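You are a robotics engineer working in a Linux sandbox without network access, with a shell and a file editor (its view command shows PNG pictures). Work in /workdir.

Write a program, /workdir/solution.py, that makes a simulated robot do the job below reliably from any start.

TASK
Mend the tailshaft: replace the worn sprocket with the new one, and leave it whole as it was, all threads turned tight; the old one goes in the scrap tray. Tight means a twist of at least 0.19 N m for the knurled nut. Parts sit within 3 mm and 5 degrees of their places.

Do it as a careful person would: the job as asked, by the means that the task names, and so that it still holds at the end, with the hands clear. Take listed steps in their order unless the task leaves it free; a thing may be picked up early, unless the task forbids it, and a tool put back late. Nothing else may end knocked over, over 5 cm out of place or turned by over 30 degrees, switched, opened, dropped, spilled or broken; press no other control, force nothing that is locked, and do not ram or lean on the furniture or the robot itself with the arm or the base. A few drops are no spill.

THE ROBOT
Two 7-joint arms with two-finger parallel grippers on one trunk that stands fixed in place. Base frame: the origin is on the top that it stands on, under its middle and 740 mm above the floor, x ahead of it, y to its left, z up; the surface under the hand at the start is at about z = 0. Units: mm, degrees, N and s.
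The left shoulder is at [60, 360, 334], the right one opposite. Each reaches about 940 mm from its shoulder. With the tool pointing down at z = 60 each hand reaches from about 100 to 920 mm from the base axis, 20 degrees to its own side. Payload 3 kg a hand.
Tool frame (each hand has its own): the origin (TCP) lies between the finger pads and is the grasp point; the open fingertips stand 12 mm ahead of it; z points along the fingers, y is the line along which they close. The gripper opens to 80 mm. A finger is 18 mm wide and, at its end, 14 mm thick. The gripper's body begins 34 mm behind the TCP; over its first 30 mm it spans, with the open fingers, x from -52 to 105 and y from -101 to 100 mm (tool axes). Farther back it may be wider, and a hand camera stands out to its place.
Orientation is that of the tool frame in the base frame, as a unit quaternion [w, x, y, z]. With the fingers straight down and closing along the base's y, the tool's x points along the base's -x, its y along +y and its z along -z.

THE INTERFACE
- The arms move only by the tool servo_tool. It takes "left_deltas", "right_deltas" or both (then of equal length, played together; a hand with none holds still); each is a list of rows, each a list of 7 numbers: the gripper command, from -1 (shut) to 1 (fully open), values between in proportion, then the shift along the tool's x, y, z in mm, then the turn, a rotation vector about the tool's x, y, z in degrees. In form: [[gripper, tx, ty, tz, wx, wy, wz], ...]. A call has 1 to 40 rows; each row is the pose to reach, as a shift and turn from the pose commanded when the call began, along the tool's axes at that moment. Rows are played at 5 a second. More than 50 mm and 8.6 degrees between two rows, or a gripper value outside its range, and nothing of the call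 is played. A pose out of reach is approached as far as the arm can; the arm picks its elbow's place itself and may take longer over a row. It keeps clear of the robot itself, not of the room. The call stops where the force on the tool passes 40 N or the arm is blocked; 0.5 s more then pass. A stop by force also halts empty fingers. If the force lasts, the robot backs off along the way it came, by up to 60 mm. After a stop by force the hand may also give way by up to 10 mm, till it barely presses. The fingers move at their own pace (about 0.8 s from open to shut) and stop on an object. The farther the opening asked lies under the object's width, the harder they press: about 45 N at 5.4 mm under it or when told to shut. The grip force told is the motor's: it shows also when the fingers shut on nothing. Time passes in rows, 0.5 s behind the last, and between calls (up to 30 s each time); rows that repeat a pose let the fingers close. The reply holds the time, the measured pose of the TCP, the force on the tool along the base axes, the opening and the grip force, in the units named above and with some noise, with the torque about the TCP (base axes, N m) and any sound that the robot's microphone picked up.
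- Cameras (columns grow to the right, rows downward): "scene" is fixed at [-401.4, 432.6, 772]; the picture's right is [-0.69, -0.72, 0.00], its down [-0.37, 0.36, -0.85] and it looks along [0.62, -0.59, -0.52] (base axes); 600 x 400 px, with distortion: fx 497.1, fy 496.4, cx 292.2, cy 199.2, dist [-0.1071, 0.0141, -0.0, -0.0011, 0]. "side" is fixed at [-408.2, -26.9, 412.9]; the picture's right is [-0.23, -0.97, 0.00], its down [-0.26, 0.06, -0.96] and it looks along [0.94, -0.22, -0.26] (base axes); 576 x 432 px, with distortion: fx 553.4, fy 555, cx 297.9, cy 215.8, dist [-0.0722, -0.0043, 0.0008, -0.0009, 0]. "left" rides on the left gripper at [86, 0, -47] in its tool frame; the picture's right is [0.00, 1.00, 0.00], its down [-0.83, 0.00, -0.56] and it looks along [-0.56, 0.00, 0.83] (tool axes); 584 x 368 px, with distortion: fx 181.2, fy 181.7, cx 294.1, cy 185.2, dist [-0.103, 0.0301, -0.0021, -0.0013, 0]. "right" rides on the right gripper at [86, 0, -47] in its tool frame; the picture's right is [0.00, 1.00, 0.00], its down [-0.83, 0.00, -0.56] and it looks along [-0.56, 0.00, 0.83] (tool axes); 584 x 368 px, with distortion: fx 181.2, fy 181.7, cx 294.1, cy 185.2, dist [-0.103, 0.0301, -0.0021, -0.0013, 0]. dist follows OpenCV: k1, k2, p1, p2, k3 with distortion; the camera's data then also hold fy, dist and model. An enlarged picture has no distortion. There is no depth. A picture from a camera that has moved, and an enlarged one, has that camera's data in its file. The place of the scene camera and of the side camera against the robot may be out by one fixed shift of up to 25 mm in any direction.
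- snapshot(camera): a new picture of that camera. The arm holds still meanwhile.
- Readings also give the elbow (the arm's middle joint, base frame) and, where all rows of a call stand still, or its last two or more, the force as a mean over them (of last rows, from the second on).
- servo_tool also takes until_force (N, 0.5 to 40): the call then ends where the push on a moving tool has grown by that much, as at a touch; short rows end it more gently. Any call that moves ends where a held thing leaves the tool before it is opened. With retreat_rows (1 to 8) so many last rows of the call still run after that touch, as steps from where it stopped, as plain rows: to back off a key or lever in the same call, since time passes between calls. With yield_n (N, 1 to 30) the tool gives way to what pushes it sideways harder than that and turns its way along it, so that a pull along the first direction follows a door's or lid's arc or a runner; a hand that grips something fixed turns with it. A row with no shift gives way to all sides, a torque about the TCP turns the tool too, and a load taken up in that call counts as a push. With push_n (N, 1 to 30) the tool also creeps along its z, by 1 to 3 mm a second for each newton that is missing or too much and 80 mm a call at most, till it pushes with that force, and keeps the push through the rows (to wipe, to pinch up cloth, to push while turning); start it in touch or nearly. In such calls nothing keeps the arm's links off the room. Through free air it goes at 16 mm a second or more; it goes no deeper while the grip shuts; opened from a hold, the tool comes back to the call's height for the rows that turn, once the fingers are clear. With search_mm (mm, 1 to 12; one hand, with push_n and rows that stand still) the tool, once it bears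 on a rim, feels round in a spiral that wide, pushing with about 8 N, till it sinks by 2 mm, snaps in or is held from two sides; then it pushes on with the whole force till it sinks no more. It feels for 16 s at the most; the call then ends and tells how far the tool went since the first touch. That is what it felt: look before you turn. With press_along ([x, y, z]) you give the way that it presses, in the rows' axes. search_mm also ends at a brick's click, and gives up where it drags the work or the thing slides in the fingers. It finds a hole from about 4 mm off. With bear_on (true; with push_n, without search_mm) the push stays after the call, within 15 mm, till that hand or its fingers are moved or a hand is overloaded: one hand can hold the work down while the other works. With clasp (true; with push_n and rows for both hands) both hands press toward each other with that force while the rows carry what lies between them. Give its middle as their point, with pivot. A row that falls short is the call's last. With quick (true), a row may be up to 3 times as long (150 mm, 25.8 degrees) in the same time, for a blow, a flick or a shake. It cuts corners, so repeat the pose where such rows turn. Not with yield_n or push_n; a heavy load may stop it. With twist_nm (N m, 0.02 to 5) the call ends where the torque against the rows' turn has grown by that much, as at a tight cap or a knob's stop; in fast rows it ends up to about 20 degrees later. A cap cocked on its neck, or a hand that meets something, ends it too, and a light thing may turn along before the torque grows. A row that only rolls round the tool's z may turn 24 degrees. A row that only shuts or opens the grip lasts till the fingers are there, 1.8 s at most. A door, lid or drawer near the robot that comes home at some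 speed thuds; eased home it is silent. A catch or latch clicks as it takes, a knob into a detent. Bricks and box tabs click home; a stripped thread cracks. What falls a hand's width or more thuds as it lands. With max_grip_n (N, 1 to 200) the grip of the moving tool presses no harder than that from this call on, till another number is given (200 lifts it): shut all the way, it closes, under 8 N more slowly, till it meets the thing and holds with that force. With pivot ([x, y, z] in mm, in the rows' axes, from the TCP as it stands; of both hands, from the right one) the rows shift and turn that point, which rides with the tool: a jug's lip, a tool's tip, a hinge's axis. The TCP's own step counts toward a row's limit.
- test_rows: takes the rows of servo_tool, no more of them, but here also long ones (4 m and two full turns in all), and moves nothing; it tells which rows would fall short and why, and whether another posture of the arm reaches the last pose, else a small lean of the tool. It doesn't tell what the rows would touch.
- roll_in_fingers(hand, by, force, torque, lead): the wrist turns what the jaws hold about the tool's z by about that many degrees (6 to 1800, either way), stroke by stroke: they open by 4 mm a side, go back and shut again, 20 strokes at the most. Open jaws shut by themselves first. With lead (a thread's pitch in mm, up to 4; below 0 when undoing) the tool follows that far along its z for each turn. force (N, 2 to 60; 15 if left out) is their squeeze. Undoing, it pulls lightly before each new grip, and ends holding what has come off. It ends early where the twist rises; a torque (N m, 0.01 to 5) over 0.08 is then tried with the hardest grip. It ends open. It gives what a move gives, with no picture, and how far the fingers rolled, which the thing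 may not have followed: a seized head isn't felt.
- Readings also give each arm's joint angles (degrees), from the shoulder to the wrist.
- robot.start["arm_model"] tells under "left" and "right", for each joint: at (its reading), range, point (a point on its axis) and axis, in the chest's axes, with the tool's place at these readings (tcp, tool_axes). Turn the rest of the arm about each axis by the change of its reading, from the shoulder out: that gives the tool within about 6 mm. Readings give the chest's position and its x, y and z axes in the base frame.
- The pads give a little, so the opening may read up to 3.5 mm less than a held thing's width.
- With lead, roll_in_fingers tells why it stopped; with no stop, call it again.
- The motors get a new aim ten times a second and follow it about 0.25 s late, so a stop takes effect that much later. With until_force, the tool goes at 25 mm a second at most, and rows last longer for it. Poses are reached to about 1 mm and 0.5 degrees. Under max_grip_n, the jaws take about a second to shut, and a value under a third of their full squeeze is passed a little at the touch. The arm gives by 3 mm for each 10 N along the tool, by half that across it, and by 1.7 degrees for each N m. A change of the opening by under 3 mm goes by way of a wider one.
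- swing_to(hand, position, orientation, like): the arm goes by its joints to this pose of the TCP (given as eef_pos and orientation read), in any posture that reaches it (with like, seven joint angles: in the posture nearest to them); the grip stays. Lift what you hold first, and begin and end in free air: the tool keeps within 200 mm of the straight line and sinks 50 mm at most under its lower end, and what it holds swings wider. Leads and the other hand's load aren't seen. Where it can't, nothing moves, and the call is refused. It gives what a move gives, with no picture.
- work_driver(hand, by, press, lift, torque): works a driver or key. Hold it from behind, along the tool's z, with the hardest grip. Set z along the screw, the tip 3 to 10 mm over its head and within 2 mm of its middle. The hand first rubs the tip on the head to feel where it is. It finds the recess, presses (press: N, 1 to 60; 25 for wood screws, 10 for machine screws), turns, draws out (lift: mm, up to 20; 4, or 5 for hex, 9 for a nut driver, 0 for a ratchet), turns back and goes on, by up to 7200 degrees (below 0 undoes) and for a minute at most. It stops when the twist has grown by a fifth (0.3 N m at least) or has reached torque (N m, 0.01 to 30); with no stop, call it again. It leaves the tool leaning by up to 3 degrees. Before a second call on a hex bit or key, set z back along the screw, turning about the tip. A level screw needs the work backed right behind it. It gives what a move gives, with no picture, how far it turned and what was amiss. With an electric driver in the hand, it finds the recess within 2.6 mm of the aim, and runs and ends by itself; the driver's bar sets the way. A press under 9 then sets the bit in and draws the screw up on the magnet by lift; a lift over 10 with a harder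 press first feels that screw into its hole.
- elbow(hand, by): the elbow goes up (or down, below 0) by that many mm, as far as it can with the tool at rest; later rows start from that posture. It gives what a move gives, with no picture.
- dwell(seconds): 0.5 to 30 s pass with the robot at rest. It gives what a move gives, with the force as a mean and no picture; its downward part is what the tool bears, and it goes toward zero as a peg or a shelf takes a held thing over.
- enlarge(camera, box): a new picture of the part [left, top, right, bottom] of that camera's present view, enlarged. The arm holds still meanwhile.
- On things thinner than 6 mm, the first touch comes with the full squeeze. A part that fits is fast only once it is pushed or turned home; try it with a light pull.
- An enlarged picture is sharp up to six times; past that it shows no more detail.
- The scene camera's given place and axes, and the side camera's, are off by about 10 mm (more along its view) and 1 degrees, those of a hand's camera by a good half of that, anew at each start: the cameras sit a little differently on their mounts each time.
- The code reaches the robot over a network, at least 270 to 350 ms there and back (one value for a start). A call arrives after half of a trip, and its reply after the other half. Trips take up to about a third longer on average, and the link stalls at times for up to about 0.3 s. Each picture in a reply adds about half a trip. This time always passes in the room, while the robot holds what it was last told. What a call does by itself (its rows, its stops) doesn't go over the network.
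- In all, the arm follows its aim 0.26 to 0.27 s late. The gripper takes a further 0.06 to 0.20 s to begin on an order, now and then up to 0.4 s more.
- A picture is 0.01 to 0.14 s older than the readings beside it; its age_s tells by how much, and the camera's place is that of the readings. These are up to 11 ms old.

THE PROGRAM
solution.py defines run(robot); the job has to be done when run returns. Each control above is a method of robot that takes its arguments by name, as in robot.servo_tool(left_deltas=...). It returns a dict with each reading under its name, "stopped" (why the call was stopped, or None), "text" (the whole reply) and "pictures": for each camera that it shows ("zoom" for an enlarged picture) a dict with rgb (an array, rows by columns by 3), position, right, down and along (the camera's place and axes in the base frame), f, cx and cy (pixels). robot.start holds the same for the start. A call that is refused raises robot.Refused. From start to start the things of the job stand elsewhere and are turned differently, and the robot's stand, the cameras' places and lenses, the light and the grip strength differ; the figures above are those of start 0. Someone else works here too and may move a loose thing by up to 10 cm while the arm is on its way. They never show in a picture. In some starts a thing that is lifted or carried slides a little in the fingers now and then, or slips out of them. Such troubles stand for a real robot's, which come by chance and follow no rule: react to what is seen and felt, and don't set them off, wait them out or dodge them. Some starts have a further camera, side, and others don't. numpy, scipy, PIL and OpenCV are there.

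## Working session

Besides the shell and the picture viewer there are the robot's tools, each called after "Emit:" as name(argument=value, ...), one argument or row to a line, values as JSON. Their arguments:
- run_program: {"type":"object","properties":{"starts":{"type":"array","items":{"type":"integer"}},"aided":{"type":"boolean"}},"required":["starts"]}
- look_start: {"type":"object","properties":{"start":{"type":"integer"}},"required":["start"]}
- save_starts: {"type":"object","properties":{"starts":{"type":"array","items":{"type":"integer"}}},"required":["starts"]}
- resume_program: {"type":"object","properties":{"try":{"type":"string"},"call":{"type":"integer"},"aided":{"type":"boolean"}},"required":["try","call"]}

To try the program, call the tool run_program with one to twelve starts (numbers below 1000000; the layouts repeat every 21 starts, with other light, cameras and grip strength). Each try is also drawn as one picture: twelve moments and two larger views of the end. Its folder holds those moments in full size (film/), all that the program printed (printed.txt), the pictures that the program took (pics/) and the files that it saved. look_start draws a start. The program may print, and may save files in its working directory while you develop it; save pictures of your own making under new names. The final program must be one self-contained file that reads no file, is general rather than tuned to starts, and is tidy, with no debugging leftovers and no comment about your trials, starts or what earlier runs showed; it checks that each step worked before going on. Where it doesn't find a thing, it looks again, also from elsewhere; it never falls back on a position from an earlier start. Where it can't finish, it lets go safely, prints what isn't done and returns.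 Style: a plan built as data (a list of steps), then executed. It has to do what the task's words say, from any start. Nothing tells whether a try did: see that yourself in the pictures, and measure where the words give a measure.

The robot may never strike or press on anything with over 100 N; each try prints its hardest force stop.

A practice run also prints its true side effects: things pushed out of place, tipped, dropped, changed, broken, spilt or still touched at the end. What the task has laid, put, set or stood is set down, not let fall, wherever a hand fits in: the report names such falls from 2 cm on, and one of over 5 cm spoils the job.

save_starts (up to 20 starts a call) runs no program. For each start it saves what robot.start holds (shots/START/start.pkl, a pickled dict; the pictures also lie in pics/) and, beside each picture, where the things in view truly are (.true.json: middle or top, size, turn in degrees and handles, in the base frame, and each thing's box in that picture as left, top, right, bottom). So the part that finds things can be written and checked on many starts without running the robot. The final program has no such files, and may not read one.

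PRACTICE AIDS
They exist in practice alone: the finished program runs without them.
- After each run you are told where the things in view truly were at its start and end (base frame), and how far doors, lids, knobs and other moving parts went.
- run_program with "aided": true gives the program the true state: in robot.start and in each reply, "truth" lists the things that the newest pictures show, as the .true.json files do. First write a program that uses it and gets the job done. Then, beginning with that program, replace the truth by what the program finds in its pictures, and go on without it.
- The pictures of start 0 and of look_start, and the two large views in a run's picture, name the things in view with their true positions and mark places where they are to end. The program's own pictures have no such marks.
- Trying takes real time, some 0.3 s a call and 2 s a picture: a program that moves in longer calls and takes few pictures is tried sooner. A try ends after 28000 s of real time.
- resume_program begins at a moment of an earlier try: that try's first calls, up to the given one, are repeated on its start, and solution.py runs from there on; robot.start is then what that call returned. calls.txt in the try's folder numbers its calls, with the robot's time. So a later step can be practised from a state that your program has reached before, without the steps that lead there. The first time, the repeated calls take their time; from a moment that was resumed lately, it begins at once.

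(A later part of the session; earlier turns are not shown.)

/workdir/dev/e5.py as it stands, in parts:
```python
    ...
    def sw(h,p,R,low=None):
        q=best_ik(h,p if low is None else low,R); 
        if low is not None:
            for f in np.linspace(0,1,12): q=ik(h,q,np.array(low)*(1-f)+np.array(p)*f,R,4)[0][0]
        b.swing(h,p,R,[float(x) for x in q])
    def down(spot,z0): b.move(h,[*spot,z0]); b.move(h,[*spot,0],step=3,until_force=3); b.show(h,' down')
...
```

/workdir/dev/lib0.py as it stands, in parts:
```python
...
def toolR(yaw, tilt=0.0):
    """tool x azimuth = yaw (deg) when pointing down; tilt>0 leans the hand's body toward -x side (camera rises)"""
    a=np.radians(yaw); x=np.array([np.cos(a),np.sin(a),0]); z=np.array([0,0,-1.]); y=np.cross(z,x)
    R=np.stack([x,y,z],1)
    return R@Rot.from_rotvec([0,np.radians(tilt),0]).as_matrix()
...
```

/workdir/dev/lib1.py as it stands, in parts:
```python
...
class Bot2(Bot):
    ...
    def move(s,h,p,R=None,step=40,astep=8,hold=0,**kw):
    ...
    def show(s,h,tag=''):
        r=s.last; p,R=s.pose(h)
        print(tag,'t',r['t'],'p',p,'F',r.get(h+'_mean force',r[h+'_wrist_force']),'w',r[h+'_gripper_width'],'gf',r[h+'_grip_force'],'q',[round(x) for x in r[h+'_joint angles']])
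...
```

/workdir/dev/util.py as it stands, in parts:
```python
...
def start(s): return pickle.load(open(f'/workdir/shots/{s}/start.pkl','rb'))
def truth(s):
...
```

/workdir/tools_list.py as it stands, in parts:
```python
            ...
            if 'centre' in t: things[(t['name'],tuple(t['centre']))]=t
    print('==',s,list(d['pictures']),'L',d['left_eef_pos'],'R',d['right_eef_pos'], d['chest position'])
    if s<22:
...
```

```bash
cd /workdir; cat dev/util.py; cat dev/lib0.py; cat dev/lib1.py; cat dev/e5.py; cat shots/0/pics/000_scene.true.json | head -150
```

```text
exec(open('/workdir/dev/lib0.py').read())
def load(path):
    p=json.load(open(path.replace('.png','.json'))); p={k:(np.array(v) if isinstance(v,list) else v) for k,v in p.items()}
    p['rgb']=cv2.imread(path)[:,:,::-1].copy(); return p
def ortho(p,z,x0,x1,y0,y1,s=1.0,grid=50):
    X,Y=np.meshgrid(np.arange(x1,x0,-s),np.arange(y1,y0,-s),indexing='ij')
    P=np.stack([X,Y,np.full_like(X,z)],-1); u,v=proj(p,P)
    im=cv2.remap(p['rgb'][:,:,::-1],u.astype('f4'),v.astype('f4'),cv2.INTER_CUBIC)
    if grid:
        o=im.copy()
        for x in np.arange(np.ceil(x0/grid)*grid,x1,grid):
            r=int((x1-x)/s); cv2.line(o,(0,r),(im.shape[1],r),(0,255,255),1); cv2.putText(im,str(int(x)),(2,r-2),0,0.4,(0,255,255))
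        for y in np.arange(np.ceil(y0/grid)*grid,y1,grid):
            c=int((y1-y)/s); cv2.line(o,(c,0),(c,im.shape[0]),(0,255,255),1); cv2.putText(im,str(int(y)),(c+2,12),0,0.4,(0,255,255))
        im=cv2.addWeighted(im,0.8,o,0.2,0)
    return im
def ray(p,u,v):
    pt=np.array([[[u,v]]],float); K=np.array([[p['f'],0,p['cx']],[0,p.get('fy',p['f']),p['cy']],[0,0,1]])
    x,y=cv2.undistortPoints(pt,K,np.array(p.get('dist',np.zeros(5)),float))[0,0]
    d=x*p['right']+y*p['down']+p['along']; return d/np.linalg.norm(d)
import glob
def start(s): return pickle.load(open(f'/workdir/shots/{s}/start.pkl','rb'))
def truth(s):
    T={}
    for k in (s%21,s%21+21,s%21+42):
        for f in glob.glob(f'/workdir/shots/{k}/pics/*.true.json'):
            for t in json.load(open(f))['things']:
                n=t['name']
                if n=='guide disc' and t['centre'][2]<50: continue
                c=t.get('centre',t.get('top')); T[n]=(np.array(c[:2]),t['yaw'])
    return T
import numpy as np, cv2, json, pickle
from scipy.spatial.transform import Rotation as Rot
np.set_printoptions(precision=2, suppress=True, linewidth=160)
def q2R(q): return Rot.from_quat([q[1],q[2],q[3],q[0]]).as_matrix()
def R2q(R):
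    x,y,z,w=Rot.from_matrix(R).as_quat(); return [float(w),float(x),float(y),float(z)]
def toolR(yaw, tilt=0.0):
    """tool x azimuth = yaw (deg) when pointing down; tilt>0 leans the hand's body toward -x side (camera rises)"""
    a=np.radians(yaw); x=np.array([np.cos(a),np.sin(a),0]); z=np.array([0,0,-1.]); y=np.cross(z,x)
    R=np.stack([x,y,z],1)
    return R@Rot.from_rotvec([0,np.radians(tilt),0]).as_matrix()
def proj(p, X):
    d=np.asarray(X,float)-p['position']
    x,y,z=d@p['right'],d@p['down'],d@p['along']
    x,y=x/z,y/z
    if p.get('dist') is not None:
        k1,k2,p1,p2,k3=p['dist']; r2=x*x+y*y; k=1+k1*r2+k2*r2*r2+k3*r2**3
        x,y=x*k+2*p1*x*y+p2*(r2+2*x*x), y*k+p1*(r2+2*y*y)+2*p2*x*y
    return p['cx']+p['f']*x, p['cy']+p.get('fy',p['f'])*y
class Bot:
    def __init__(s, robot):
        s.r=robot; s.last=robot.start; s.g={'left':1.0,'right':1.0}; s.truth=robot.start.get('truth'); s.cams=dict(robot.start['pictures'])
    def take(s, r):
        if 'left_eef_pos' in r: s.last=r
        if r.get('truth'): s.truth=r['truth']
        return r
    def pose(s,h): return np.array(s.last[h+'_eef_pos'],float), q2R(s.last[h+'_orientation'])
    def thing(s,name,k=0):
        return sorted([t for t in s.truth if t['name']==name and 'centre' in t],key=lambda t:-t['centre'][2])[k]
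    def rows(s,h,p,R,step=40,astep=8,hold=0):
        p0,R0=s.pose(h); d=R0.T@(np.asarray(p,float)-p0); w=np.degrees(Rot.from_matrix(R0.T@R).as_rotvec())
        n=int(max(1,np.ceil(np.linalg.norm(d)/step),np.ceil(np.linalg.norm(w)/astep)))
        rows=[[s.g[h],*map(float,d*(i+1)/n),*map(float,w*(i+1)/n)] for i in range(n)]
        return rows+[rows[-1]]*hold
    def move(s,h,p,R=None,step=40,astep=8,hold=0,**kw):
        if R is None: R=s.pose(h)[1]
        while True:
            rows=s.rows(h,p,R,step,astep,hold)
            r=s.take(s.r.servo_tool(**{h+'_deltas':rows[:40]},**kw))
            if len(rows)<=40 or r['stopped']: break
        if r['stopped']: print('   stopped:',r['stopped'])
        return r
    def grip(s,h,width,n=1,**kw):
        s.g[h]=float(np.clip(width/40-1,-1,1))
        return s.take(s.r.servo_tool(**{h+'_deltas':[[s.g[h],0,0,0,0,0,0]]*n},**kw))
    def snap(s,c):
        p=s.take(s.r.snapshot(camera=c))['pictures'][c]; s.cams[c]=p; return p
    def zoom(s,c,X,half,cam=None):
        p=cam or s.cams[c]; u,v=proj(p,X); H,W=p['rgb'].shape[:2]; hw=half*W/H
        u=np.clip(u,hw,W-hw); v=np.clip(v,half,H-half)
        return s.take(s.r.enlarge(camera=c,box=[int(u-hw),int(v-half),int(u+hw),int(v+half)]))['pictures']['zoom']
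    def show(s,h,tag=''):
        r=s.last; p,R=s.pose(h)
        print(tag,'t',r['t'],'p',p,'z',R[:,2].round(3),'F',r.get(h+'_mean force',r[h+'_wrist_force']),'T',r[h+'_wrist_torque'],'w',r[h+'_gripper_width'],'gf',r[h+'_grip_force'],'q',r[h+'_joint angles'])
    def extra(s,r):
        for l in r['text'].split('\n'):
            if not l.startswith(('t:','left_','right_','chest')): print('    |',l)
UP=np.array([0,0,1.])
class Bot2(Bot):
    def __init__(s,robot):
        Bot.__init__(s,robot); s.cmd={h:s.pose(h) for h in ('left','right')}
        for h in s.g: s.g[h]=-1.0 if s.last[h+'_grip_force']>5 else s.last[h+'_gripper_width']/40-1
        for h in s.g: s.g[h]=float(np.clip(s.g[h],-1,1))
    def sync(s,h):
        s.take(s.r.dwell(seconds=0.5)); s.cmd[h]=s.pose(h)
    def rows(s,h,p,R,step=40,astep=8,hold=0):
        p0,R0=s.cmd[h]; d=R0.T@(np.asarray(p,float)-p0); w=np.degrees(Rot.from_matrix(R0.T@R).as_rotvec())
        n=int(max(1,np.ceil(np.linalg.norm(d)/step),np.ceil(np.linalg.norm(w)/astep)))
        rows=[[s.g[h],*map(float,d*(i+1)/n),*map(float,w*(i+1)/n)] for i in range(n)]
        return rows+[rows[-1]]*hold
    def move(s,h,p,R=None,step=40,astep=8,hold=0,**kw):
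        if R is None: R=s.cmd[h][1]
        while True:
            rows=s.rows(h,p,R,step,astep,hold)
            r=s.take(s.r.servo_tool(**{h+'_deltas':rows[:40]},**kw))
            p0,R0=s.cmd[h]; l=rows[:40][-1]
            s.cmd[h]=(p0+R0@np.array(l[1:4]),R0@Rot.from_rotvec(np.radians(l[4:])).as_matrix())
            if len(rows)<=40 or r['stopped']: break
        if r['stopped'] or 'push_n' in kw or 'yield_n' in kw:
            print('   stopped:',r['stopped']); s.show(h,'   at'); s.sync(h)
        return r
    def rel(s,h,d,**kw): return s.move(h,s.cmd[h][0]+np.array(d,float),**kw)
    def swing(s,h,p,R,like=None):
        kw={'like':like} if like is not None else {}
        r=s.take(s.r.swing_to(hand=h,position=[float(x) for x in p],orientation=R2q(R),**kw)); s.cmd[h]=(np.array(p,float),R); return r
    def tr(s,name,k=0):
        t=s.thing(name,k); print('      truth',name,t['centre'],'yaw',t['yaw'],'tilt',t['tilt'])
    def show(s,h,tag=''):
        r=s.last; p,R=s.pose(h)
        print(tag,'t',r['t'],'p',p,'F',r.get(h+'_mean force',r[h+'_wrist_force']),'w',r[h+'_gripper_width'],'gf',r[h+'_grip_force'],'q',[round(x) for x in r[h+'_joint angles']])
    def extra(s,r):
        for l in r['text'].split('\n'):
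            if not l.startswith(('t:','left_','right_','chest')) and 'joints allow' not in l: print('    |',l)
    def take(s,r):
        Bot.take(s,r)
        if 'left_eef_pos' in r and r is not s.r.start: s.extra(r)
        return r
def run(robot):
    b=Bot2(robot); h='right'; b.cams=dict(CAMS)
    S=np.array([215.,-100.,0])
    def sw(h,p,R,low=None):
        q=best_ik(h,p if low is None else low,R); 
        if low is not None:
            for f in np.linspace(0,1,12): q=ik(h,q,np.array(low)*(1-f)+np.array(p)*f,R,4)[0][0]
        b.swing(h,p,R,[float(x) for x in q])
    def down(spot,z0): b.move(h,[*spot,z0]); b.move(h,[*spot,0],step=3,until_force=3); b.show(h,' down')
    b.rel(h,[0,0,60]); b.move(h,[360,-200,280]); b.move(h,[360,-200,280],b.cmd[h][1]@Rot.from_rotvec([0,0,2.5]).as_matrix()); b.show(h); sw(h,[360,-220,260],toolR(200),[360,-220,20]); down((360,-220),25)
    b.grip(h,55); b.rel(h,[0,0,50],hold=1); b.snap(h); b.zoom(h,[360,-220,10],40); b.rel(h,[0,0,250]); sw(h,[200,-650,400],toolR(115))
    h='left'; R=toolR(135)
    sw(h,S+UP*300,R,S+UP*100)
    for name,z,w,spot in (('thrust collar',119.3,26,(345,-120)),('shaft bearing',107.5,35,(345,-50)),('spacer sleeve',98.5,28,(345,20))):
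        b.g[h]=(w+16)/40-1
        b.move(h,S+UP*165,hold=1)
        b.move(h,S+UP*z,step=10,hold=1); b.show(h,name)
        b.grip(h,0,max_grip_n=20); b.show(h,' grip')
        b.move(h,S+UP*165,step=8,hold=1); b.tr(name)
        b.snap(h); b.zoom(h,b.cmd[h][0]-UP*8,45)
        b.move(h,[*spot,165]); down(spot,30)
        b.grip(h,w+16); b.rel(h,[0,0,50],hold=1); b.snap(h); b.zoom(h,[*spot,10],40); b.tr(name); b.move(h,[*spot,170])
    b.g[h]=1.0
    R=toolR(180,45); fw=np.array([-1,0,0.])
    b.move(h,[300,-50,280]); sw(h,S+UP*280,R,S+UP*60); b.move(h,S+UP*170,hold=1); b.show(h,'tilted')
    b.snap(h); b.zoom(h,S+UP*100,40)
    for name,z,spot in (('guide disc',81.5,(320,150)),('worn sprocket',58,(260,240))):
        P=S-fw*2.5
        b.move(h,P+UP*150); b.move(h,P+UP*z,step=5,until_force=4); b.show(h,name)
        b.zoom('scene',S+UP*100,50)
        b.grip(h,0,max_grip_n=30); b.show(h,' grip'); b.sync(h); b.show(h)
        b.move(h,P+UP*175,step=4,until_force=15); b.show(h,' up'); b.snap(h); b.zoom(h,S+UP*170,70);  b.tr(name)
        b.move(h,[*spot,175],toolR(225,45)); down(spot,45)
        b.grip(h,80); b.rel(h,[0,0,50],hold=1); b.snap(h); b.zoom(h,[*spot,10],50); b.tr(name); b.move(h,[*spot,175])
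        b.move(h,S+UP*175,R,hold=1); b.snap(h); b.zoom(h,S+UP*100,40)
{"time_s": 0.0, "things": [{"name": "guide disc", "centre": [223.0, -202.0, 32.0], "size": [56.0, 56.0, 12.0], "yaw": -45.0, "tilt": 0, "foot_top_z": [26.0, 38.0], "box": [268, 269, 292, 278]}, {"name": "new sprocket", "centre": [289.0, -107.0, 14.0], "size": [70.0, 70.0, 28.0], "yaw": -156.0, "tilt": 0, "foot_top_z": [0.0, 28.0], "box": [215, 267, 246, 290]}, {"name": "guide disc", "centre": [223.0, -202.0, 72.0], "size": [56.0, 56.0, 12.0], "yaw": -45.0, "tilt": 0, "foot_top_z": [66.0, 78.0], "box": [268, 248, 292, 264]}, {"name": "spacer sleeve", "centre": [223.0, -202.0, 86.0], "size": [28.0, 28.0, 16.0], "yaw": -45.0, "tilt": 0, "foot_top_z": [78.0, 94.0], "box": [275, 250, 287, 256]}, {"name": "shaft bearing", "centre": [223.0, -202.0, 100.0], "size": [35.0, 35.0, 12.0], "yaw": -45.0, "tilt": 0, "foot_top_z": [94.0, 106.0], "box": [273, 241, 288, 252]}, {"name": "thrust collar", "centre": [223.0, -202.0, 110.0], "size": [26.0, 26.0, 8.0], "yaw": -45.0, "tilt": 0, "foot_top_z": [106.0, 114.0], "box": [275, 241, 286, 246]}, {"name": "knurled nut", "centre": [223.0, -202.0, 122.0], "size": [36.0, 36.0, 15.0], "yaw": -45.0, "tilt": 0, "foot_top_z": [115.0, 130.0], "box": [273, 230, 289, 242]}, {"name": "worn sprocket", "centre": [223.0, -202.0, 52.0], "size": [70.0, 70.0, 28.0], "yaw": -45.0, "tilt": 0, "foot_top_z": [38.0, 66.0], "box": [265, 255, 295, 273]}, {"name": "scrap tray", "top": [370.0, -308.0, 4.0], "size": [140.0, 110.0], "yaw": -46.0}, {"name": "leaflet", "centre": [507.0, 10.0, 133.0], "size": [420.0, 193.0, 265.0], "yaw": -62.0, "tilt": 0, "foot_top_z": [0.0, 265.0], "box": [47, 130, 212, 313]}, {"name": "scrap tray", "centre": [370.0, -308.0, 15.0], "size": [150.0, 120.0, 30.0], "yaw":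 -46.0, "tilt": 0, "foot_top_z": [0.0, 30.0], "box": [246, 210, 295, 250]}]}
```

View /workdir/start0/pics/000_scene.png

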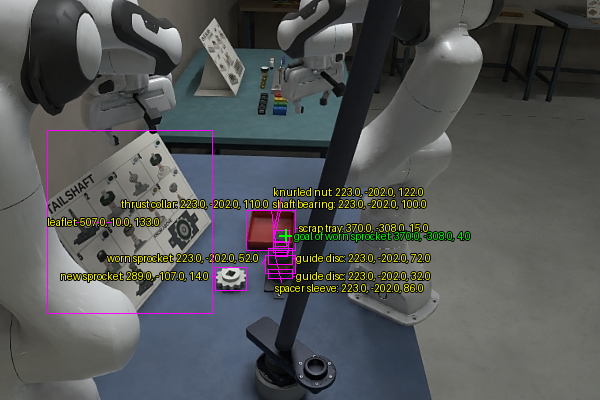

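```bash
cd /workdir; cat > /tmp/lay.py <<'EOF'
exec(open('/workdir/dev/util.py').read())
ims=[]
for s in range(21):
    T=truth(s); st=start(s)
    print(s, {k[:9]:(v[0].astype(int).tolist(),int(v[1])) for k,v in T.items() if k in('knurled nut','new sprocket','scrap tray','leaflet')}, 'L',np.round(st['left_eef_pos']).astype(int).tolist(),'R',np.round(st['right_eef_pos']).astype(int).tolist())
    sc=0.25; W=1400; im=np.full((int(1200*sc),int(W*sc),3),255,np.uint8)
    def P(xy): return (int((700-xy[1])*sc),int((850-xy[0])*sc))
    def rect(c,yaw,w,h,col,y0=0):
        a=np.radians(yaw); R=np.array([[np.cos(a),-np.sin(a)],[np.sin(a),np.cos(a)]])
        pts=[P(c+R@np.array([x*w/2,y*h/2+y0])) for x,y in((1,1),(1,-1),(-1,-1),(-1,1))]
        cv2.polylines(im,[np.array(pts)],True,col,1)
    for y in(360,-360): rect(np.array([18,y]),0,227,190,(100,100,100))
    cv2.circle(im,P((0,0)),int(50*sc),(0,0,0),1); rect(np.array([-19,0]),0,192,56,(0,0,0))
    if 'leaflet' in T: rect(*T['leaflet'],420,193,(0,160,0)); rect(*T['leaflet'],420,1,(0,160,0),38)
    if 'scrap tray' in T: rect(*T['scrap tray'],150,120,(0,0,255))
    S=T['knurled nut']; cv2.circle(im,P(S[0]),int(35*sc),(255,0,0),-1); rect(S[0],S[1],1280,850,(255,150,0),145)
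    if 'new sprocket' in T: cv2.circle(im,P(T['new sprocket'][0]),int(35*sc),(200,0,200),-1)
    for h in('left','right'): cv2.drawMarker(im,P(st[h+'_eef_pos']),(0,0,0),1,8)
    cv2.putText(im,str(s),(5,15),0,0.5,(0,0,0)); cv2.rectangle(im,(0,0),(im.shape[1]-1,im.shape[0]-1),(0,0,0))
    ims.append(im)
ims+= [np.full_like(ims[0],255)]*4
cv2.imwrite('/workdir/viz/layouts.png',np.vstack([np.hstack(ims[i*5:i*5+5]) for i in range(5)]))
EOF
python3 /tmp/lay.py
```

```text
0 {'new sproc': ([289, -107], -156), 'knurled n': ([223, -202], -45), 'scrap tra': ([370, -308], -46), 'leaflet': ([507, 10], -62)} L [485, -14, 342] R [421, -495, 308]
1 {'new sproc': ([327, 212], -127), 'knurled n': ([215, 0], -90), 'scrap tra': ([220, -212], -101), 'leaflet': ([555, 98], -73)} L [547, 116, 343] R [437, -312, 378]
2 {'new sproc': ([41, -189], 33), 'knurled n': ([152, -131], -45), 'scrap tra': ([260, -276], -61), 'leaflet': ([446, -17], -25)} L [478, -84, 373] R [475, -512, 398]
3 {'new sproc': ([143, -3], 134), 'knurled n': ([223, -202], -45), 'scrap tra': ([371, -396], -70), 'leaflet': ([504, -107], -41)} L [541, -20, 356] R [405, -446, 368]
4 {'new sproc': ([172, -96], 105), 'knurled n': ([223, -202], -45), 'scrap tra': ([383, -404], -74), 'leaflet': ([474, -113], -56)} L [546, -72, 343] R [372, -510, 415]
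5 {'new sproc': ([200, 51], -117), 'knurled n': ([215, -100], -90), 'scrap tra': ([276, -343], -110), 'leaflet': ([548, -15], -92)} L [484, -31, 399] R [382, -435, 386]
6 {'new sproc': ([204, -47], 177), 'knurled n': ([223, -202], -45), 'scrap tra': ([435, -346], -35), 'leaflet': ([416, 3], -47)} L [480, -69, 402] R [410, -486, 397]
7 {'new sproc': ([107, 202], -5), 'knurled n': ([215, 100], -90), 'scrap tra': ([207, -126], -57), 'leaflet': ([605, 53], -79)} L [465, 330, 400] R [481, -60, 408]
8 {'new sproc': ([100, -24], 89), 'knurled n': ([215, 0], -90), 'scrap tra': ([269, -249], -105), 'leaflet': ([546, -100], -97)} L [553, 87, 355] R [387, -338, 324]
9 {'new sproc': ([36, -161], -75), 'knurled n': ([131, 11], 45), 'scrap tra': ([303, 79], 81)} L [537, 350, 408] R [541, -164, 367]
10 {'new sproc': ([152, 86], 69), 'knurled n': ([223, -202], -45), 'scrap tra': ([448, -339], -63), 'leaflet': ([468, -39], -45)} L [580, -49, 354] R [372, -574, 415]
11 {'new sproc': ([310, 338], 168), 'knurled n': ([223, 202], -135), 'scrap tra': ([66, 162], -138)} L [445, 503, 323] R [340, -360, 323]
12 {'new sproc': ([194, 171], -16), 'knurled n': ([165, -50], -90), 'scrap tra': ([272, -204], -101), 'leaflet': ([549, -33], -96)} L [484, -42, 363] R [497, -476, 339]
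13 {'new sproc': ([-81, -208], 137), 'knurled n': ([131, 11], 45), 'scrap tra': ([289, 59], 31)} L [471, 275, 355] R [540, -161, 351]
14 {'new sproc': ([196, 430], -36), 'knurled n': ([223, 202], -135), 'scrap tra': ([64, 164], -141)} L [434, 513, 342] R [340, -360, 342]
15 {'new sproc': ([278, -129], 129), 'knurled n': ([223, -202], -45), 'scrap tra': ([393, -329], -74), 'leaflet': ([476, -26], -27)} L [563, -26, 363] R [408, -494, 305]
16 {'new sproc': ([79, -142], -112), 'knurled n': ([223, -202], -45), 'scrap tra': ([401, -312], -81), 'leaflet': ([487, 28], -34)} L [485, -20, 346] R [369, -556, 340]
17 {'new sproc': ([317, 302], 138), 'knurled n': ([223, 202], -135), 'scrap tra': ([38, 179], -116)} L [435, 512, 334] R [340, -360, 334]
18 {'new sproc': ([116, 26], -98), 'knurled n': ([215, 100], -90), 'scrap tra': ([186, -164], -78), 'leaflet': ([585, -21], -99)} L [501, 414, 344] R [541, -136, 325]
19 {'new sproc': ([205, 71], -16), 'knurled n': ([215, -50], -90), 'scrap tra': ([357, -214], -75), 'leaflet': ([582, -100], -89)} L [544, 17, 382] R [388, -367, 354]
20 {'new sproc': ([178, -54], 106), 'knurled n': ([223, -202], -45), 'scrap tra': ([451, -316], -54), 'leaflet': ([481, -2], -53)} L [594, -88, 329] R [316, -481, 333]
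```

View /workdir/viz/layouts.png

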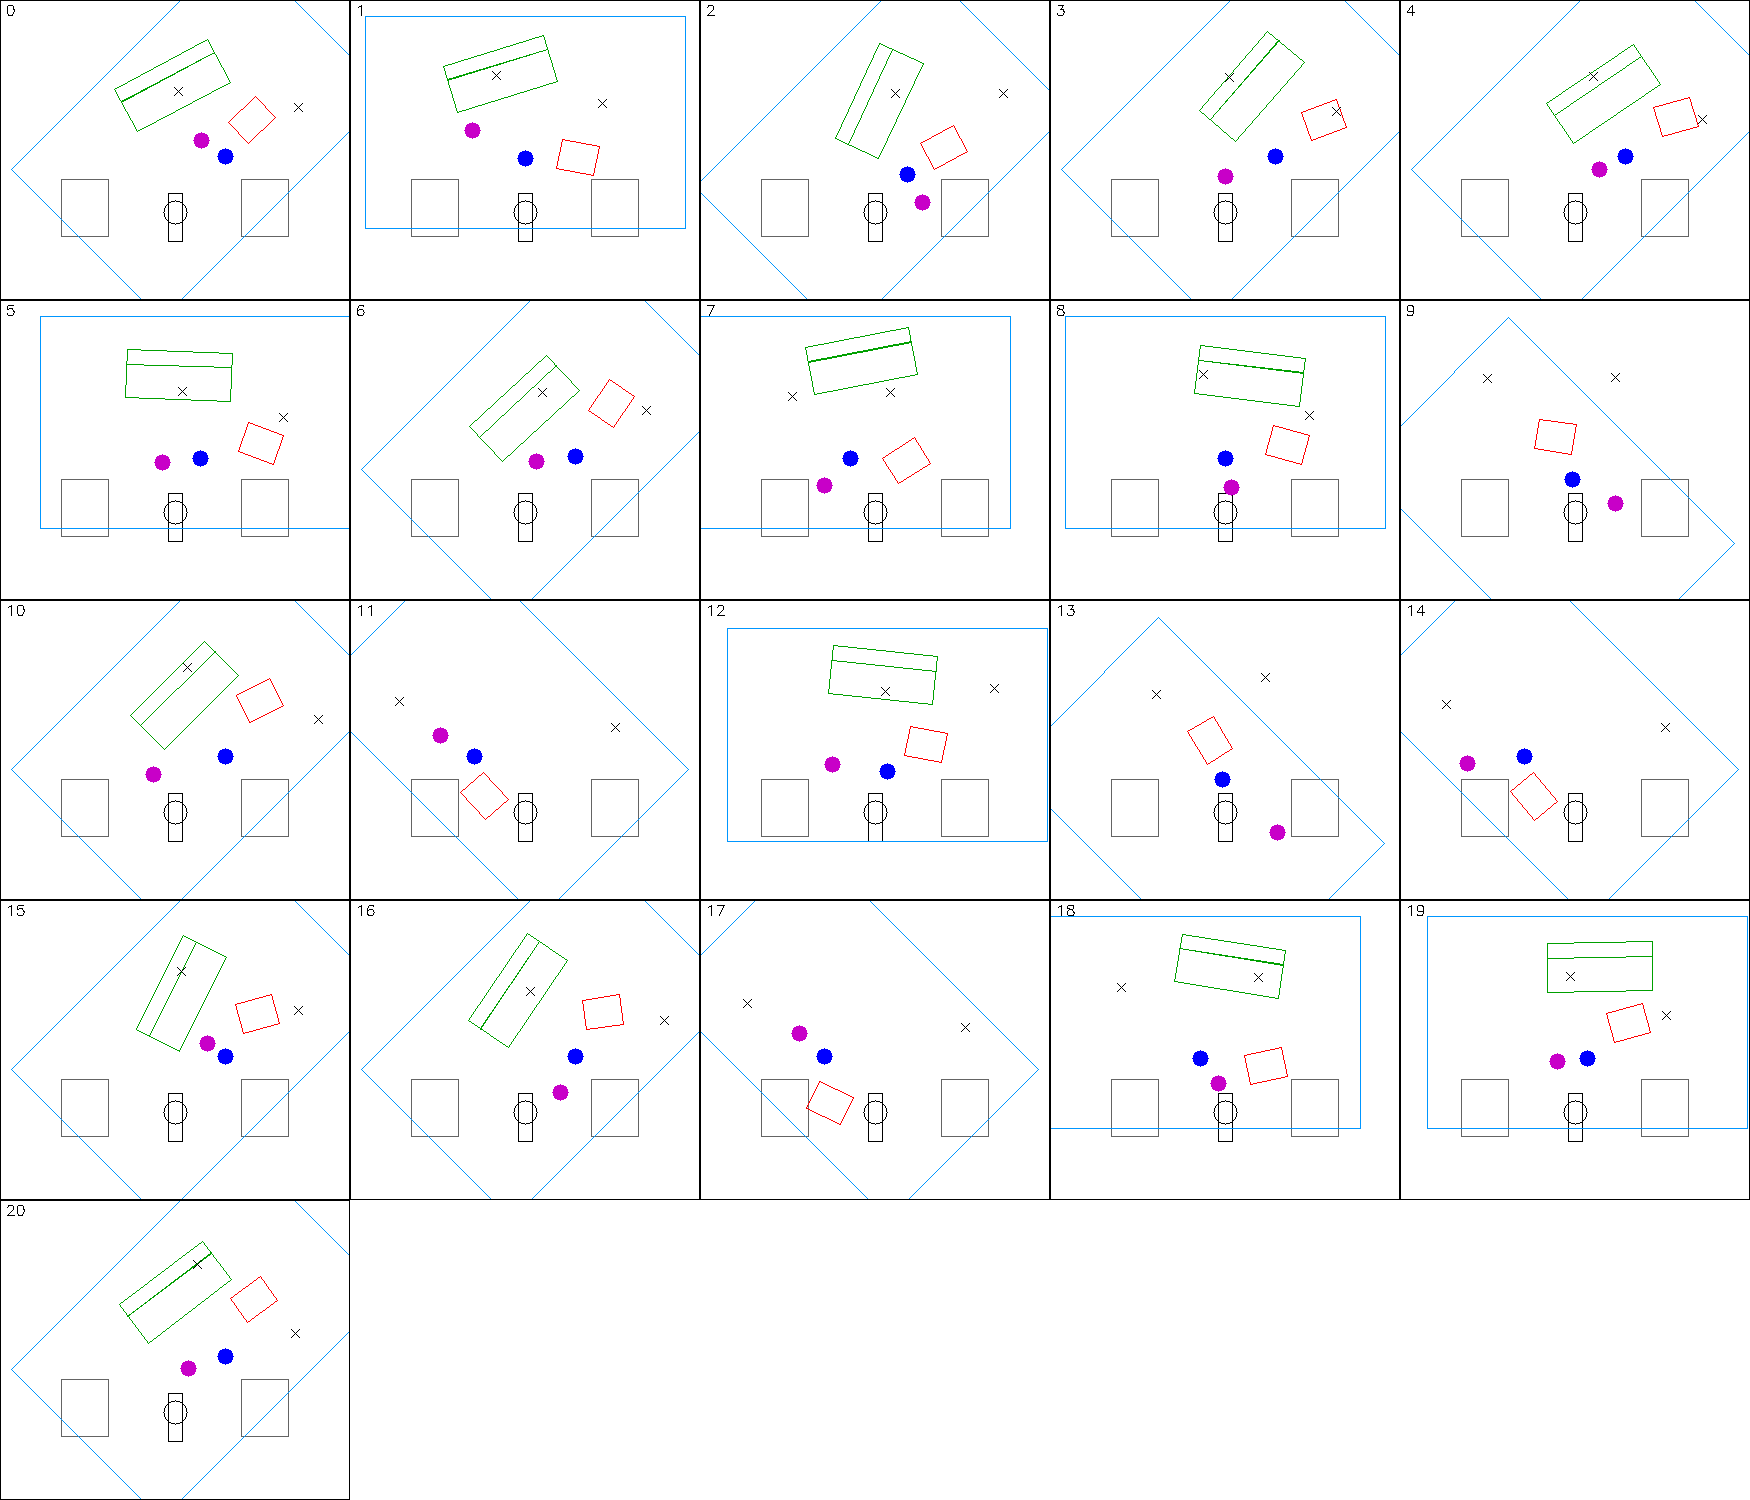

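```bash
cd /workdir; cat dev/kin0.py dev/cams5.py; python3 - <<'EOF'
s=open('dev/e5.py').read()
s=s.replace("b.show(h); sw(h,[360,-220,260],toolR(200),[360,-220,20]); down((360,-220),25)","b.show(h); b.move(h,[360,-220,200]); down((360,-220),25)")
s=s.replace("sw(h,[200,-650,400],toolR(115))","b.move(h,[360,-500,400]); b.move(h,[200,-700,400])")
open('dev/e5.py','w').write(s)
EOF
cat dev/lib0.py dev/lib1.py dev/kin0.py dev/cams5.py dev/e5.py > solution.py; python3 -c "import ast;ast.parse(open('solution.py').read())"
```

```text
J_POINT=np.array([[0,0,333],[0,0,333],[0,0,333],[82.5,0,649],[0,0,1033],[0,0,1033],[-88,0,1033.]])
J_AXIS=np.array([[0,0,1],[0,1,0],[0,0,1],[0,1,0],[0,0,1],[0,1,0],[0,0,1.]])
J_LO=np.array([-164,-99,-164,6,-164,-33,-209.]); J_HI=np.array([164,99,164,174,164,179,119.])
TCP0=np.array([-88,0,1240.])
BASE={'left':np.array([60,360,1.]),'right':np.array([60,-360,1.])}
SIGN={'left':np.array([-1,1,-1,1,-1,1,-1.]),'right':np.ones(7)}
def fk(h,q):
    q=np.radians(np.atleast_2d(q)*SIGN[h]); n=len(q)
    R=np.tile(np.eye(3),(n,1,1)); t=np.tile(BASE[h],(n,1)); Rs=[];ts=[]
    for j in range(7):
        c,s=np.cos(q[:,j]),np.sin(q[:,j]); M=np.zeros((n,3,3))
        if j%2==0: M[:,0,0]=c;M[:,0,1]=-s;M[:,1,0]=s;M[:,1,1]=c;M[:,2,2]=1
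        else: M[:,0,0]=c;M[:,0,2]=s;M[:,2,0]=-s;M[:,2,2]=c;M[:,1,1]=1
        P=R@J_POINT[j]+t; R=R@M; t=P-R@J_POINT[j]; Rs.append(R); ts.append(t)
    return np.stack(Rs,1),np.stack(ts,1)
def tool(h,q):
    Rs,ts=fk(h,q); return Rs[:,6]@TCP0+ts[:,6],Rs[:,6]
def jac(h,q):
    Rs,ts=fk(h,q); p=Rs[:,6]@TCP0+ts[:,6]
    ax=np.einsum('njab,jb->nja',Rs,J_AXIS)*SIGN[h][None,:,None]; pt=np.einsum('njab,jb->nja',Rs,J_POINT)+ts
    return p,Rs[:,6],np.concatenate([np.cross(ax,p[:,None]-pt)/1000,ax],2).transpose(0,2,1)
def ik(h,q,p,R,it=30,lam=1e-4):
    q=np.atleast_2d(q).astype(float).copy()
    for _ in range(it):
        p1,R1,J=jac(h,q); e=np.concatenate([(p-p1)/1000,Rot.from_matrix(R@R1.transpose(0,2,1)).as_rotvec()],1)
        dq=np.degrees((J.transpose(0,2,1)@np.linalg.solve(J@J.transpose(0,2,1)+lam*np.eye(6),e[...,None]))[...,0])
        dq*=np.minimum(1,15/np.maximum(np.abs(dq).max(1,keepdims=True),1e-9))
        q=np.clip(q+dq,J_LO,J_HI)
    p1,R1=tool(h,q)
    return q,np.linalg.norm(p-p1,axis=1)+np.degrees(Rot.from_matrix(R@R1.transpose(0,2,1)).magnitude())
def best_ik(h,p,R,n=200,seed=0):
    q,e=ik(h,np.random.default_rng(seed).uniform(J_LO*.7,J_HI*.9,(n,7)),np.asarray(p,float),R,60)
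    q=q[e<0.5]
    if not len(q): return None
    u=(q-(J_LO+J_HI)/2)/(J_HI-J_LO)*2
    return q[np.argmin((u**4).sum(1)+0.5*u[:,2]**2)]
CAMS={'scene':dict(position=np.array([-187.3, 335.3, 723.3]),right=np.array([-0.6178, -0.7864, 0.0]),down=np.array([-0.4961, 0.3897, -0.7759]),along=np.array([0.6101, -0.4793, -0.6309]),dist=np.array([-0.1071, 0.0141, -0.0, -0.0011, 0.0]),f=444.8,fy=444.2,cx=292.2,cy=199.2,rgb=np.zeros((400, 600, 3))),'side':dict(position=np.array([232.5, 623.7, 469.9]),right=np.array([-1.0, -0.0074, 0.0]),down=np.array([-0.0028, 0.3809, -0.9246]),along=np.array([0.0068, -0.9246, -0.3809]),dist=np.array([-0.0722, -0.0043, 0.0008, -0.0009, 0.0]),f=505.5,fy=507.0,cx=297.9,cy=215.8,rgb=np.zeros((432, 576, 3))),}
```

Emit:
resume_program(
  try="runs/005_start5",
  call=15,
  aided=true,
)

```text
start 5: the program ran to its end; ended at 360 s after 105 calls; force stops 0; side effects: none; picture: runs/010_start5/film.png
truly, at the start (base frame, mm): guide disc middle [215.0, -100.0, 32.0], turned -90.0 degrees; new sprocket middle [200.0, 51.0, 14.0], turned -117.0 degrees; guide disc middle [215.0, -100.0, 72.0], turned -90.0 degrees; spacer sleeve middle [215.0, -100.0, 86.0], turned -90.0 degrees; shaft bearing middle [215.0, -100.0, 100.0], turned -90.0 degrees; thrust collar middle [215.0, -100.0, 110.0], turned -90.0 degrees; knurled nut middle [215.0, -100.0, 122.0], turned -90.0 degrees; worn sprocket middle [215.0, -100.0, 52.0], turned -90.0 degrees; scrap tray top [276.0, -343.0, 4.0], turned -110.0 degrees; leaflet middle [548.0, -15.0, 133.0], turned -92.0 degrees; scrap tray middle [276.0, -343.0, 15.0], turned -110.0 degrees
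truly, at the end (base frame, mm): guide disc middle [215.0, -100.0, 32.0], turned -90.0 degrees; new sprocket middle [200.0, 51.0, 14.0], turned -117.0 degrees; guide disc middle [319.0, 147.0, 6.0], turned -45.0 degrees; spacer sleeve middle [345.0, 21.0, 8.0], turned -92.0 degrees; shaft bearing middle [344.0, -49.0, 6.0], turned -90.0 degrees; thrust collar middle [345.0, -121.0, 4.0], turned -90.0 degrees; knurled nut middle [360.0, -219.0, 8.0], turned 140.0 degrees; worn sprocket middle [257.0, 238.0, 14.0], turned -45.0 degrees; scrap tray top [276.0, -343.0, 4.0], turned -110.0 degrees; scrap tray middle [276.0, -343.0, 15.0], turned -110.0 degrees; leaflet middle [548.0, -15.0, 133.0], turned -92.0 degrees
7.3 gf 18.1 q [47, 24, 2, 146, -5, 10, 8]
 down t 280.0 p [345.1  20.5  19.9] F [0.07, 0.08, 0.25] w 27.3 gf 18.0 q [47, 24, 2, 146, -5, 10, 8]
      truth spacer sleeve [345.0, 21.0, 8.0] yaw -92.0 tilt 0
tilted t 290.6 p [ 215.2 -100.3  169.9] F [-0.5, -0.2, 0.2] w 79.9 gf 0.0 q [52, 17, 7, 124, 38, 71, 36]
guide disc t 296.5 p [217.6 -99.7  81.6] F [-0.1, 0.5, -0.3] w 79.9 gf 0.0 q [52, 28, 8, 122, 39, 62, 31]
 grip t 299.2 p [217.6 -99.7  81.6] F [0.01, -0.12, 0.19] w 54.7 gf 31.7 q [52, 28, 8, 122, 39, 62, 31]
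 t 300.5 p [217.6 -99.7  81.6] F [-0.15, -0.13, 0.06] w 54.7 gf 32.2 q [52, 28, 8, 122, 39, 62, 31]
 up t 306.2 p [ 217.1 -100.3  175. ] F [-0.3, -0.8, 0.7] w 54.7 gf 32.4 q [50, 17, 8, 123, 37, 71, 36]
      truth guide disc [214.0, -100.0, 165.0] yaw -90.0 tilt 0
    | stopped in row 13 (left hand): the force on the tool changed by as much as was asked; the commanded pose now lies on the row's line, as far along as the tool got
   stopped: stopped in row 13 (left hand): the force on the tool changed by as much as was asked; the commanded pose now lies on the row's line, as far along as the tool got
   at t 314.6 p [320.9 149.2  16.1] F [1.1, 0.2, 0.8] w 54.6 gf 31.8 q [33, 24, -8, 148, 64, 51, 10]
 down t 315.9 p [320.9 149.1  16.1] F [0.12, -0.02, 0.34] w 54.6 gf 31.7 q [33, 24, -8, 148, 64, 51, 10]
      truth guide disc [215.0, -100.0, 32.0] yaw -90.0 tilt 0
worn sprocket t 330.8 p [ 218.3 -100.2   59.5] F [-0.8, -0.2, -1.3] w 80.0 gf 0.0 q [52, 32, 7, 121, 40, 61, 29]
 grip t 333.1 p [ 218.3 -100.    59.6] F [0.02, 0.11, 0.11] w 69.6 gf 32.4 q [52, 31, 7, 121, 40, 61, 29]
 t 334.4 p [ 218.3 -100.    59.6] F [0.06, -0.16, 0.0] w 69.6 gf 31.6 q [52, 31, 7, 121, 40, 61, 29]
 up t 341.2 p [ 215.9 -100.   173.5] F [0.7, 0.1, -1.7] w 69.6 gf 31.7 q [51, 17, 8, 124, 38, 71, 36]
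      truth worn sprocket [213.0, -100.0, 166.0] yaw -90.0 tilt 0
    | stopped in row 10 (left hand): the force on the tool changed by as much as was asked; the commanded pose now lies on the row's line, as far along as the tool got
   stopped: stopped in row 10 (left hand): the force on the tool changed by as much as was asked; the commanded pose now lies on the row's line, as far along as the tool got
   at t 349.3 p [259.9 240.1  21.6] F [0.5, -0.4, 0.8] w 69.6 gf 32.3 q [28, 18, -13, 161, 60, 49, -1]
 down t 350.7 p [259.7 240.1  21.6] F [0.46, -0.06, 0.24] w 69.6 gf 31.9 q [28, 18, -13, 161, 60, 49, -1]
      truth worn sprocket [257.0, 238.0, 14.0] yaw -45.0 tilt 0
```

```bash
cd /workdir; cat runs/010_start5/printed.txt | cut -c1-220 | head -60; ls runs/010_start5/pics | grep png; cat runs/010_start5/calls.txt | tail -45 | cut -c1-150
```

```text
 t 195.5 p [ 360.  -199.7  279.9] F [-0.6, -0.1, -0.7] w 35.9 gf 19.5 q [72, -46, -44, 158, -33, 63, -83]
    | stopped in row 7 (right hand): the force on the tool changed by as much as was asked; the commanded pose now lies on the row's line, as far along as the tool got
   stopped: stopped in row 7 (right hand): the force on the tool changed by as much as was asked; the commanded pose now lies on the row's line, as far along as the tool got
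   at t 201.9 p [ 360.5 -219.3   12.7] F [-1.5, 0.9, 4.8] w 35.9 gf 19.9 q [158, -25, -150, 156, -77, 12, -56]
 down t 203.3 p [ 360.5 -219.3   12.7] F [-0.16, -0.56, 0.92] w 35.9 gf 19.5 q [158, -25, -150, 156, -77, 12, -56]
thrust collar t 223.0 p [214.8 -99.9 119.5] F [-0.7, 0.9, 0.4] w 42.1 gf 0.1 q [58, 12, 13, 140, -6, 28, 31]
 grip t 224.9 p [215.  -99.8 119.7] F [-0.05, 0.02, 0.27] w 25.4 gf 17.8 q [58, 12, 13, 140, -6, 28, 31]
      truth thrust collar [215.0, -100.0, 156.0] yaw -90.0 tilt 0
    | stopped in row 7 (left hand): the force on the tool changed by as much as was asked; the commanded pose now lies on the row's line, as far along as the tool got
   stopped: stopped in row 7 (left hand): the force on the tool changed by as much as was asked; the commanded pose now lies on the row's line, as far along as the tool got
   at t 233.9 p [ 344.7 -120.9   13.4] F [0.0, -0.1, 0.5] w 25.4 gf 17.8 q [54, 35, 5, 123, -8, 22, 20]
 down t 235.3 p [ 344.8 -120.9   13.4] F [-0.28, 0.33, -0.03] w 25.4 gf 17.8 q [54, 35, 5, 123, -8, 22, 20]
      truth thrust collar [345.0, -121.0, 4.0] yaw -90.0 tilt 0
shaft bearing t 244.6 p [216.3 -99.3 108.2] F [0.6, 0.2, 0.2] w 51.4 gf 0.1 q [57, 14, 13, 140, -7, 26, 31]
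 grip t 246.5 p [215.5 -99.6 108.2] F [-0.93, -1.19, -0.12] w 33.4 gf 18.8 q [57, 14, 13, 140, -7, 26, 31]
      truth shaft bearing [214.0, -99.0, 157.0] yaw -90.0 tilt 0
    | stopped in row 8 (left hand): the force on the tool changed by as much as was asked; the commanded pose now lies on the row's line, as far along as the tool got
   stopped: stopped in row 8 (left hand): the force on the tool changed by as much as was asked; the commanded pose now lies on the row's line, as far along as the tool got
   at t 256.3 p [344.5 -49.2  14.3] F [-0.4, 0.6, -0.1] w 33.4 gf 18.6 q [51, 30, 3, 135, -6, 16, 15]
 down t 257.7 p [344.5 -49.2  14.3] F [-0.23, -0.15, 0.01] w 33.4 gf 18.4 q [51, 30, 3, 135, -6, 16, 15]
      truth shaft bearing [344.0, -49.0, 6.0] yaw -90.0 tilt 0
spacer sleeve t 267.4 p [216.1 -99.8  97.9] F [0.1, 0.1, -0.5] w 43.5 gf 0.1 q [57, 15, 13, 140, -8, 25, 32]
 grip t 269.3 p [215.8 -99.9  98. ] F [-0.22, 0.1, 0.02] w 27.3 gf 18.3 q [57, 15, 13, 140, -8, 25, 32]
      truth spacer sleeve [216.0, -100.0, 153.0] yaw -92.0 tilt 0
    | stopped in row 5 (left hand): the force on the tool changed by as much as was asked; the commanded pose now lies on the row's line, as far along as the tool got
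   stopped: stopped in row 5 (left hand): the force on the tool changed by as much as was asked; the commanded pose now lies on the row's line, as far along as the tool got
   at t 278.6 p [345.   20.5  19.9] F [0.4, -0.2, 0.3] w 27.3 gf 18.1 q [47, 24, 2, 146, -5, 10, 8]
 down t 280.0 p [345.1  20.5  19.9] F [0.07, 0.08, 0.25] w 27.3 gf 18.0 q [47, 24, 2, 146, -5, 10, 8]
      truth spacer sleeve [345.0, 21.0, 8.0] yaw -92.0 tilt 0
tilted t 290.6 p [ 215.2 -100.3  169.9] F [-0.5, -0.2, 0.2] w 79.9 gf 0.0 q [52, 17, 7, 124, 38, 71, 36]
guide disc t 296.5 p [217.6 -99.7  81.6] F [-0.1, 0.5, -0.3] w 79.9 gf 0.0 q [52, 28, 8, 122, 39, 62, 31]
 grip t 299.2 p [217.6 -99.7  81.6] F [0.01, -0.12, 0.19] w 54.7 gf 31.7 q [52, 28, 8, 122, 39, 62, 31]
 t 300.5 p [217.6 -99.7  81.6] F [-0.15, -0.13, 0.06] w 54.7 gf 32.2 q [52, 28, 8, 122, 39, 62, 31]
 up t 306.2 p [ 217.1 -100.3  175. ] F [-0.3, -0.8, 0.7] w 54.7 gf 32.4 q [50, 17, 8, 123, 37, 71, 36]
      truth guide disc [214.0, -100.0, 165.0] yaw -90.0 tilt 0
    | stopped in row 13 (left hand): the force on the tool changed by as much as was asked; the commanded pose now lies on the row's line, as far along as the tool got
   stopped: stopped in row 13 (left hand): the force on the tool changed by as much as was asked; the commanded pose now lies on the row's line, as far along as the tool got
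   at t 314.6 p [320.9 149.2  16.1] F [1.1, 0.2, 0.8] w 54.6 gf 31.8 q [33, 24, -8, 148, 64, 51, 10]
 down t 315.9 p [320.9 149.1  16.1] F [0.12, -0.02, 0.34] w 54.6 gf 31.7 q [33, 24, -8, 148, 64, 51, 10]
      truth guide disc [215.0, -100.0, 32.0] yaw -90.0 tilt 0
worn sprocket t 330.8 p [ 218.3 -100.2   59.5] F [-0.8, -0.2, -1.3] w 80.0 gf 0.0 q [52, 32, 7, 121, 40, 61, 29]
 grip t 333.1 p [ 218.3 -100.    59.6] F [0.02, 0.11, 0.11] w 69.6 gf 32.4 q [52, 31, 7, 121, 40, 61, 29]
 t 334.4 p [ 218.3 -100.    59.6] F [0.06, -0.16, 0.0] w 69.6 gf 31.6 q [52, 31, 7, 121, 40, 61, 29]
 up t 341.2 p [ 215.9 -100.   173.5] F [0.7, 0.1, -1.7] w 69.6 gf 31.7 q [51, 17, 8, 124, 38, 71, 36]
      truth worn sprocket [213.0, -100.0, 166.0] yaw -90.0 tilt 0
    | stopped in row 10 (left hand): the force on the tool changed by as much as was asked; the commanded pose now lies on the row's line, as far along as the tool got
   stopped: stopped in row 10 (left hand): the force on the tool changed by as much as was asked; the commanded pose now lies on the row's line, as far along as the tool got
   at t 349.3 p [259.9 240.1  21.6] F [0.5, -0.4, 0.8] w 69.6 gf 32.3 q [28, 18, -13, 161, 60, 49, -1]
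 down t 350.7 p [259.7 240.1  21.6] F [0.46, -0.06, 0.24] w 69.6 gf 31.9 q [28, 18, -13, 161, 60, 49, -1]
      truth worn sprocket [257.0, 238.0, 14.0] yaw -45.0 tilt 0
033_right.png
034_zoom.png
045_left.png
046_zoom.png
054_left.png
055_zoom.png
061_left.png
062_zoom.png
070_left.png
071_zoom.png
078_left.png
079_zoom.png
087_left.png
088_zoom.png
093_left.png
094_zoom.png
097_zoom.png
102_left.png
103_zoom.png
111_left.png
112_zoom.png
115_left.png
116_zoom.png
119_zoom.png
124_left.png
125_zoom.png
133_left.png
134_zoom.png
137_left.png
138_zoom.png
76 286.9 s servo_tool
77 289.0 s swing_to
78 290.6 s servo_tool
79 290.9 s snapshot
80 291.5 s enlarge
81 292.8 s servo_tool
82 296.5 s servo_tool
83 297.0 s enlarge
84 299.2 s servo_tool
85 300.5 s dwell
86 306.2 s servo_tool
87 306.5 s snapshot
88 307.1 s enlarge
89 309.5 s servo_tool
90 311.2 s servo_tool
91 314.6 s servo_tool
92 315.9 s dwell
93 317.4 s servo_tool
94 318.9 s servo_tool
95 319.2 s snapshot
96 319.7 s enlarge
97 321.5 s servo_tool
98 324.0 s servo_tool
99 324.4 s snapshot
100 324.9 s enlarge
101 326.2 s servo_tool
102 330.8 s servo_tool
103 331.1 s enlarge
104 333.1 s servo_tool
105 334.4 s dwell
106 341.2 s servo_tool
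107 341.6 s snapshot
108 342.1 s enlarge
109 344.9 s servo_tool
110 346.6 s servo_tool
111 349.3 s servo_tool
112 350.7 s dwell
113 352.0 s servo_tool
114 353.5 s servo_tool
115 353.8 s snapshot
116 354.3 s enlarge
117 356.2 s servo_tool
118 359.1 s servo_tool
119 359.6 s snapshot
120 360.0 s enlarge
```

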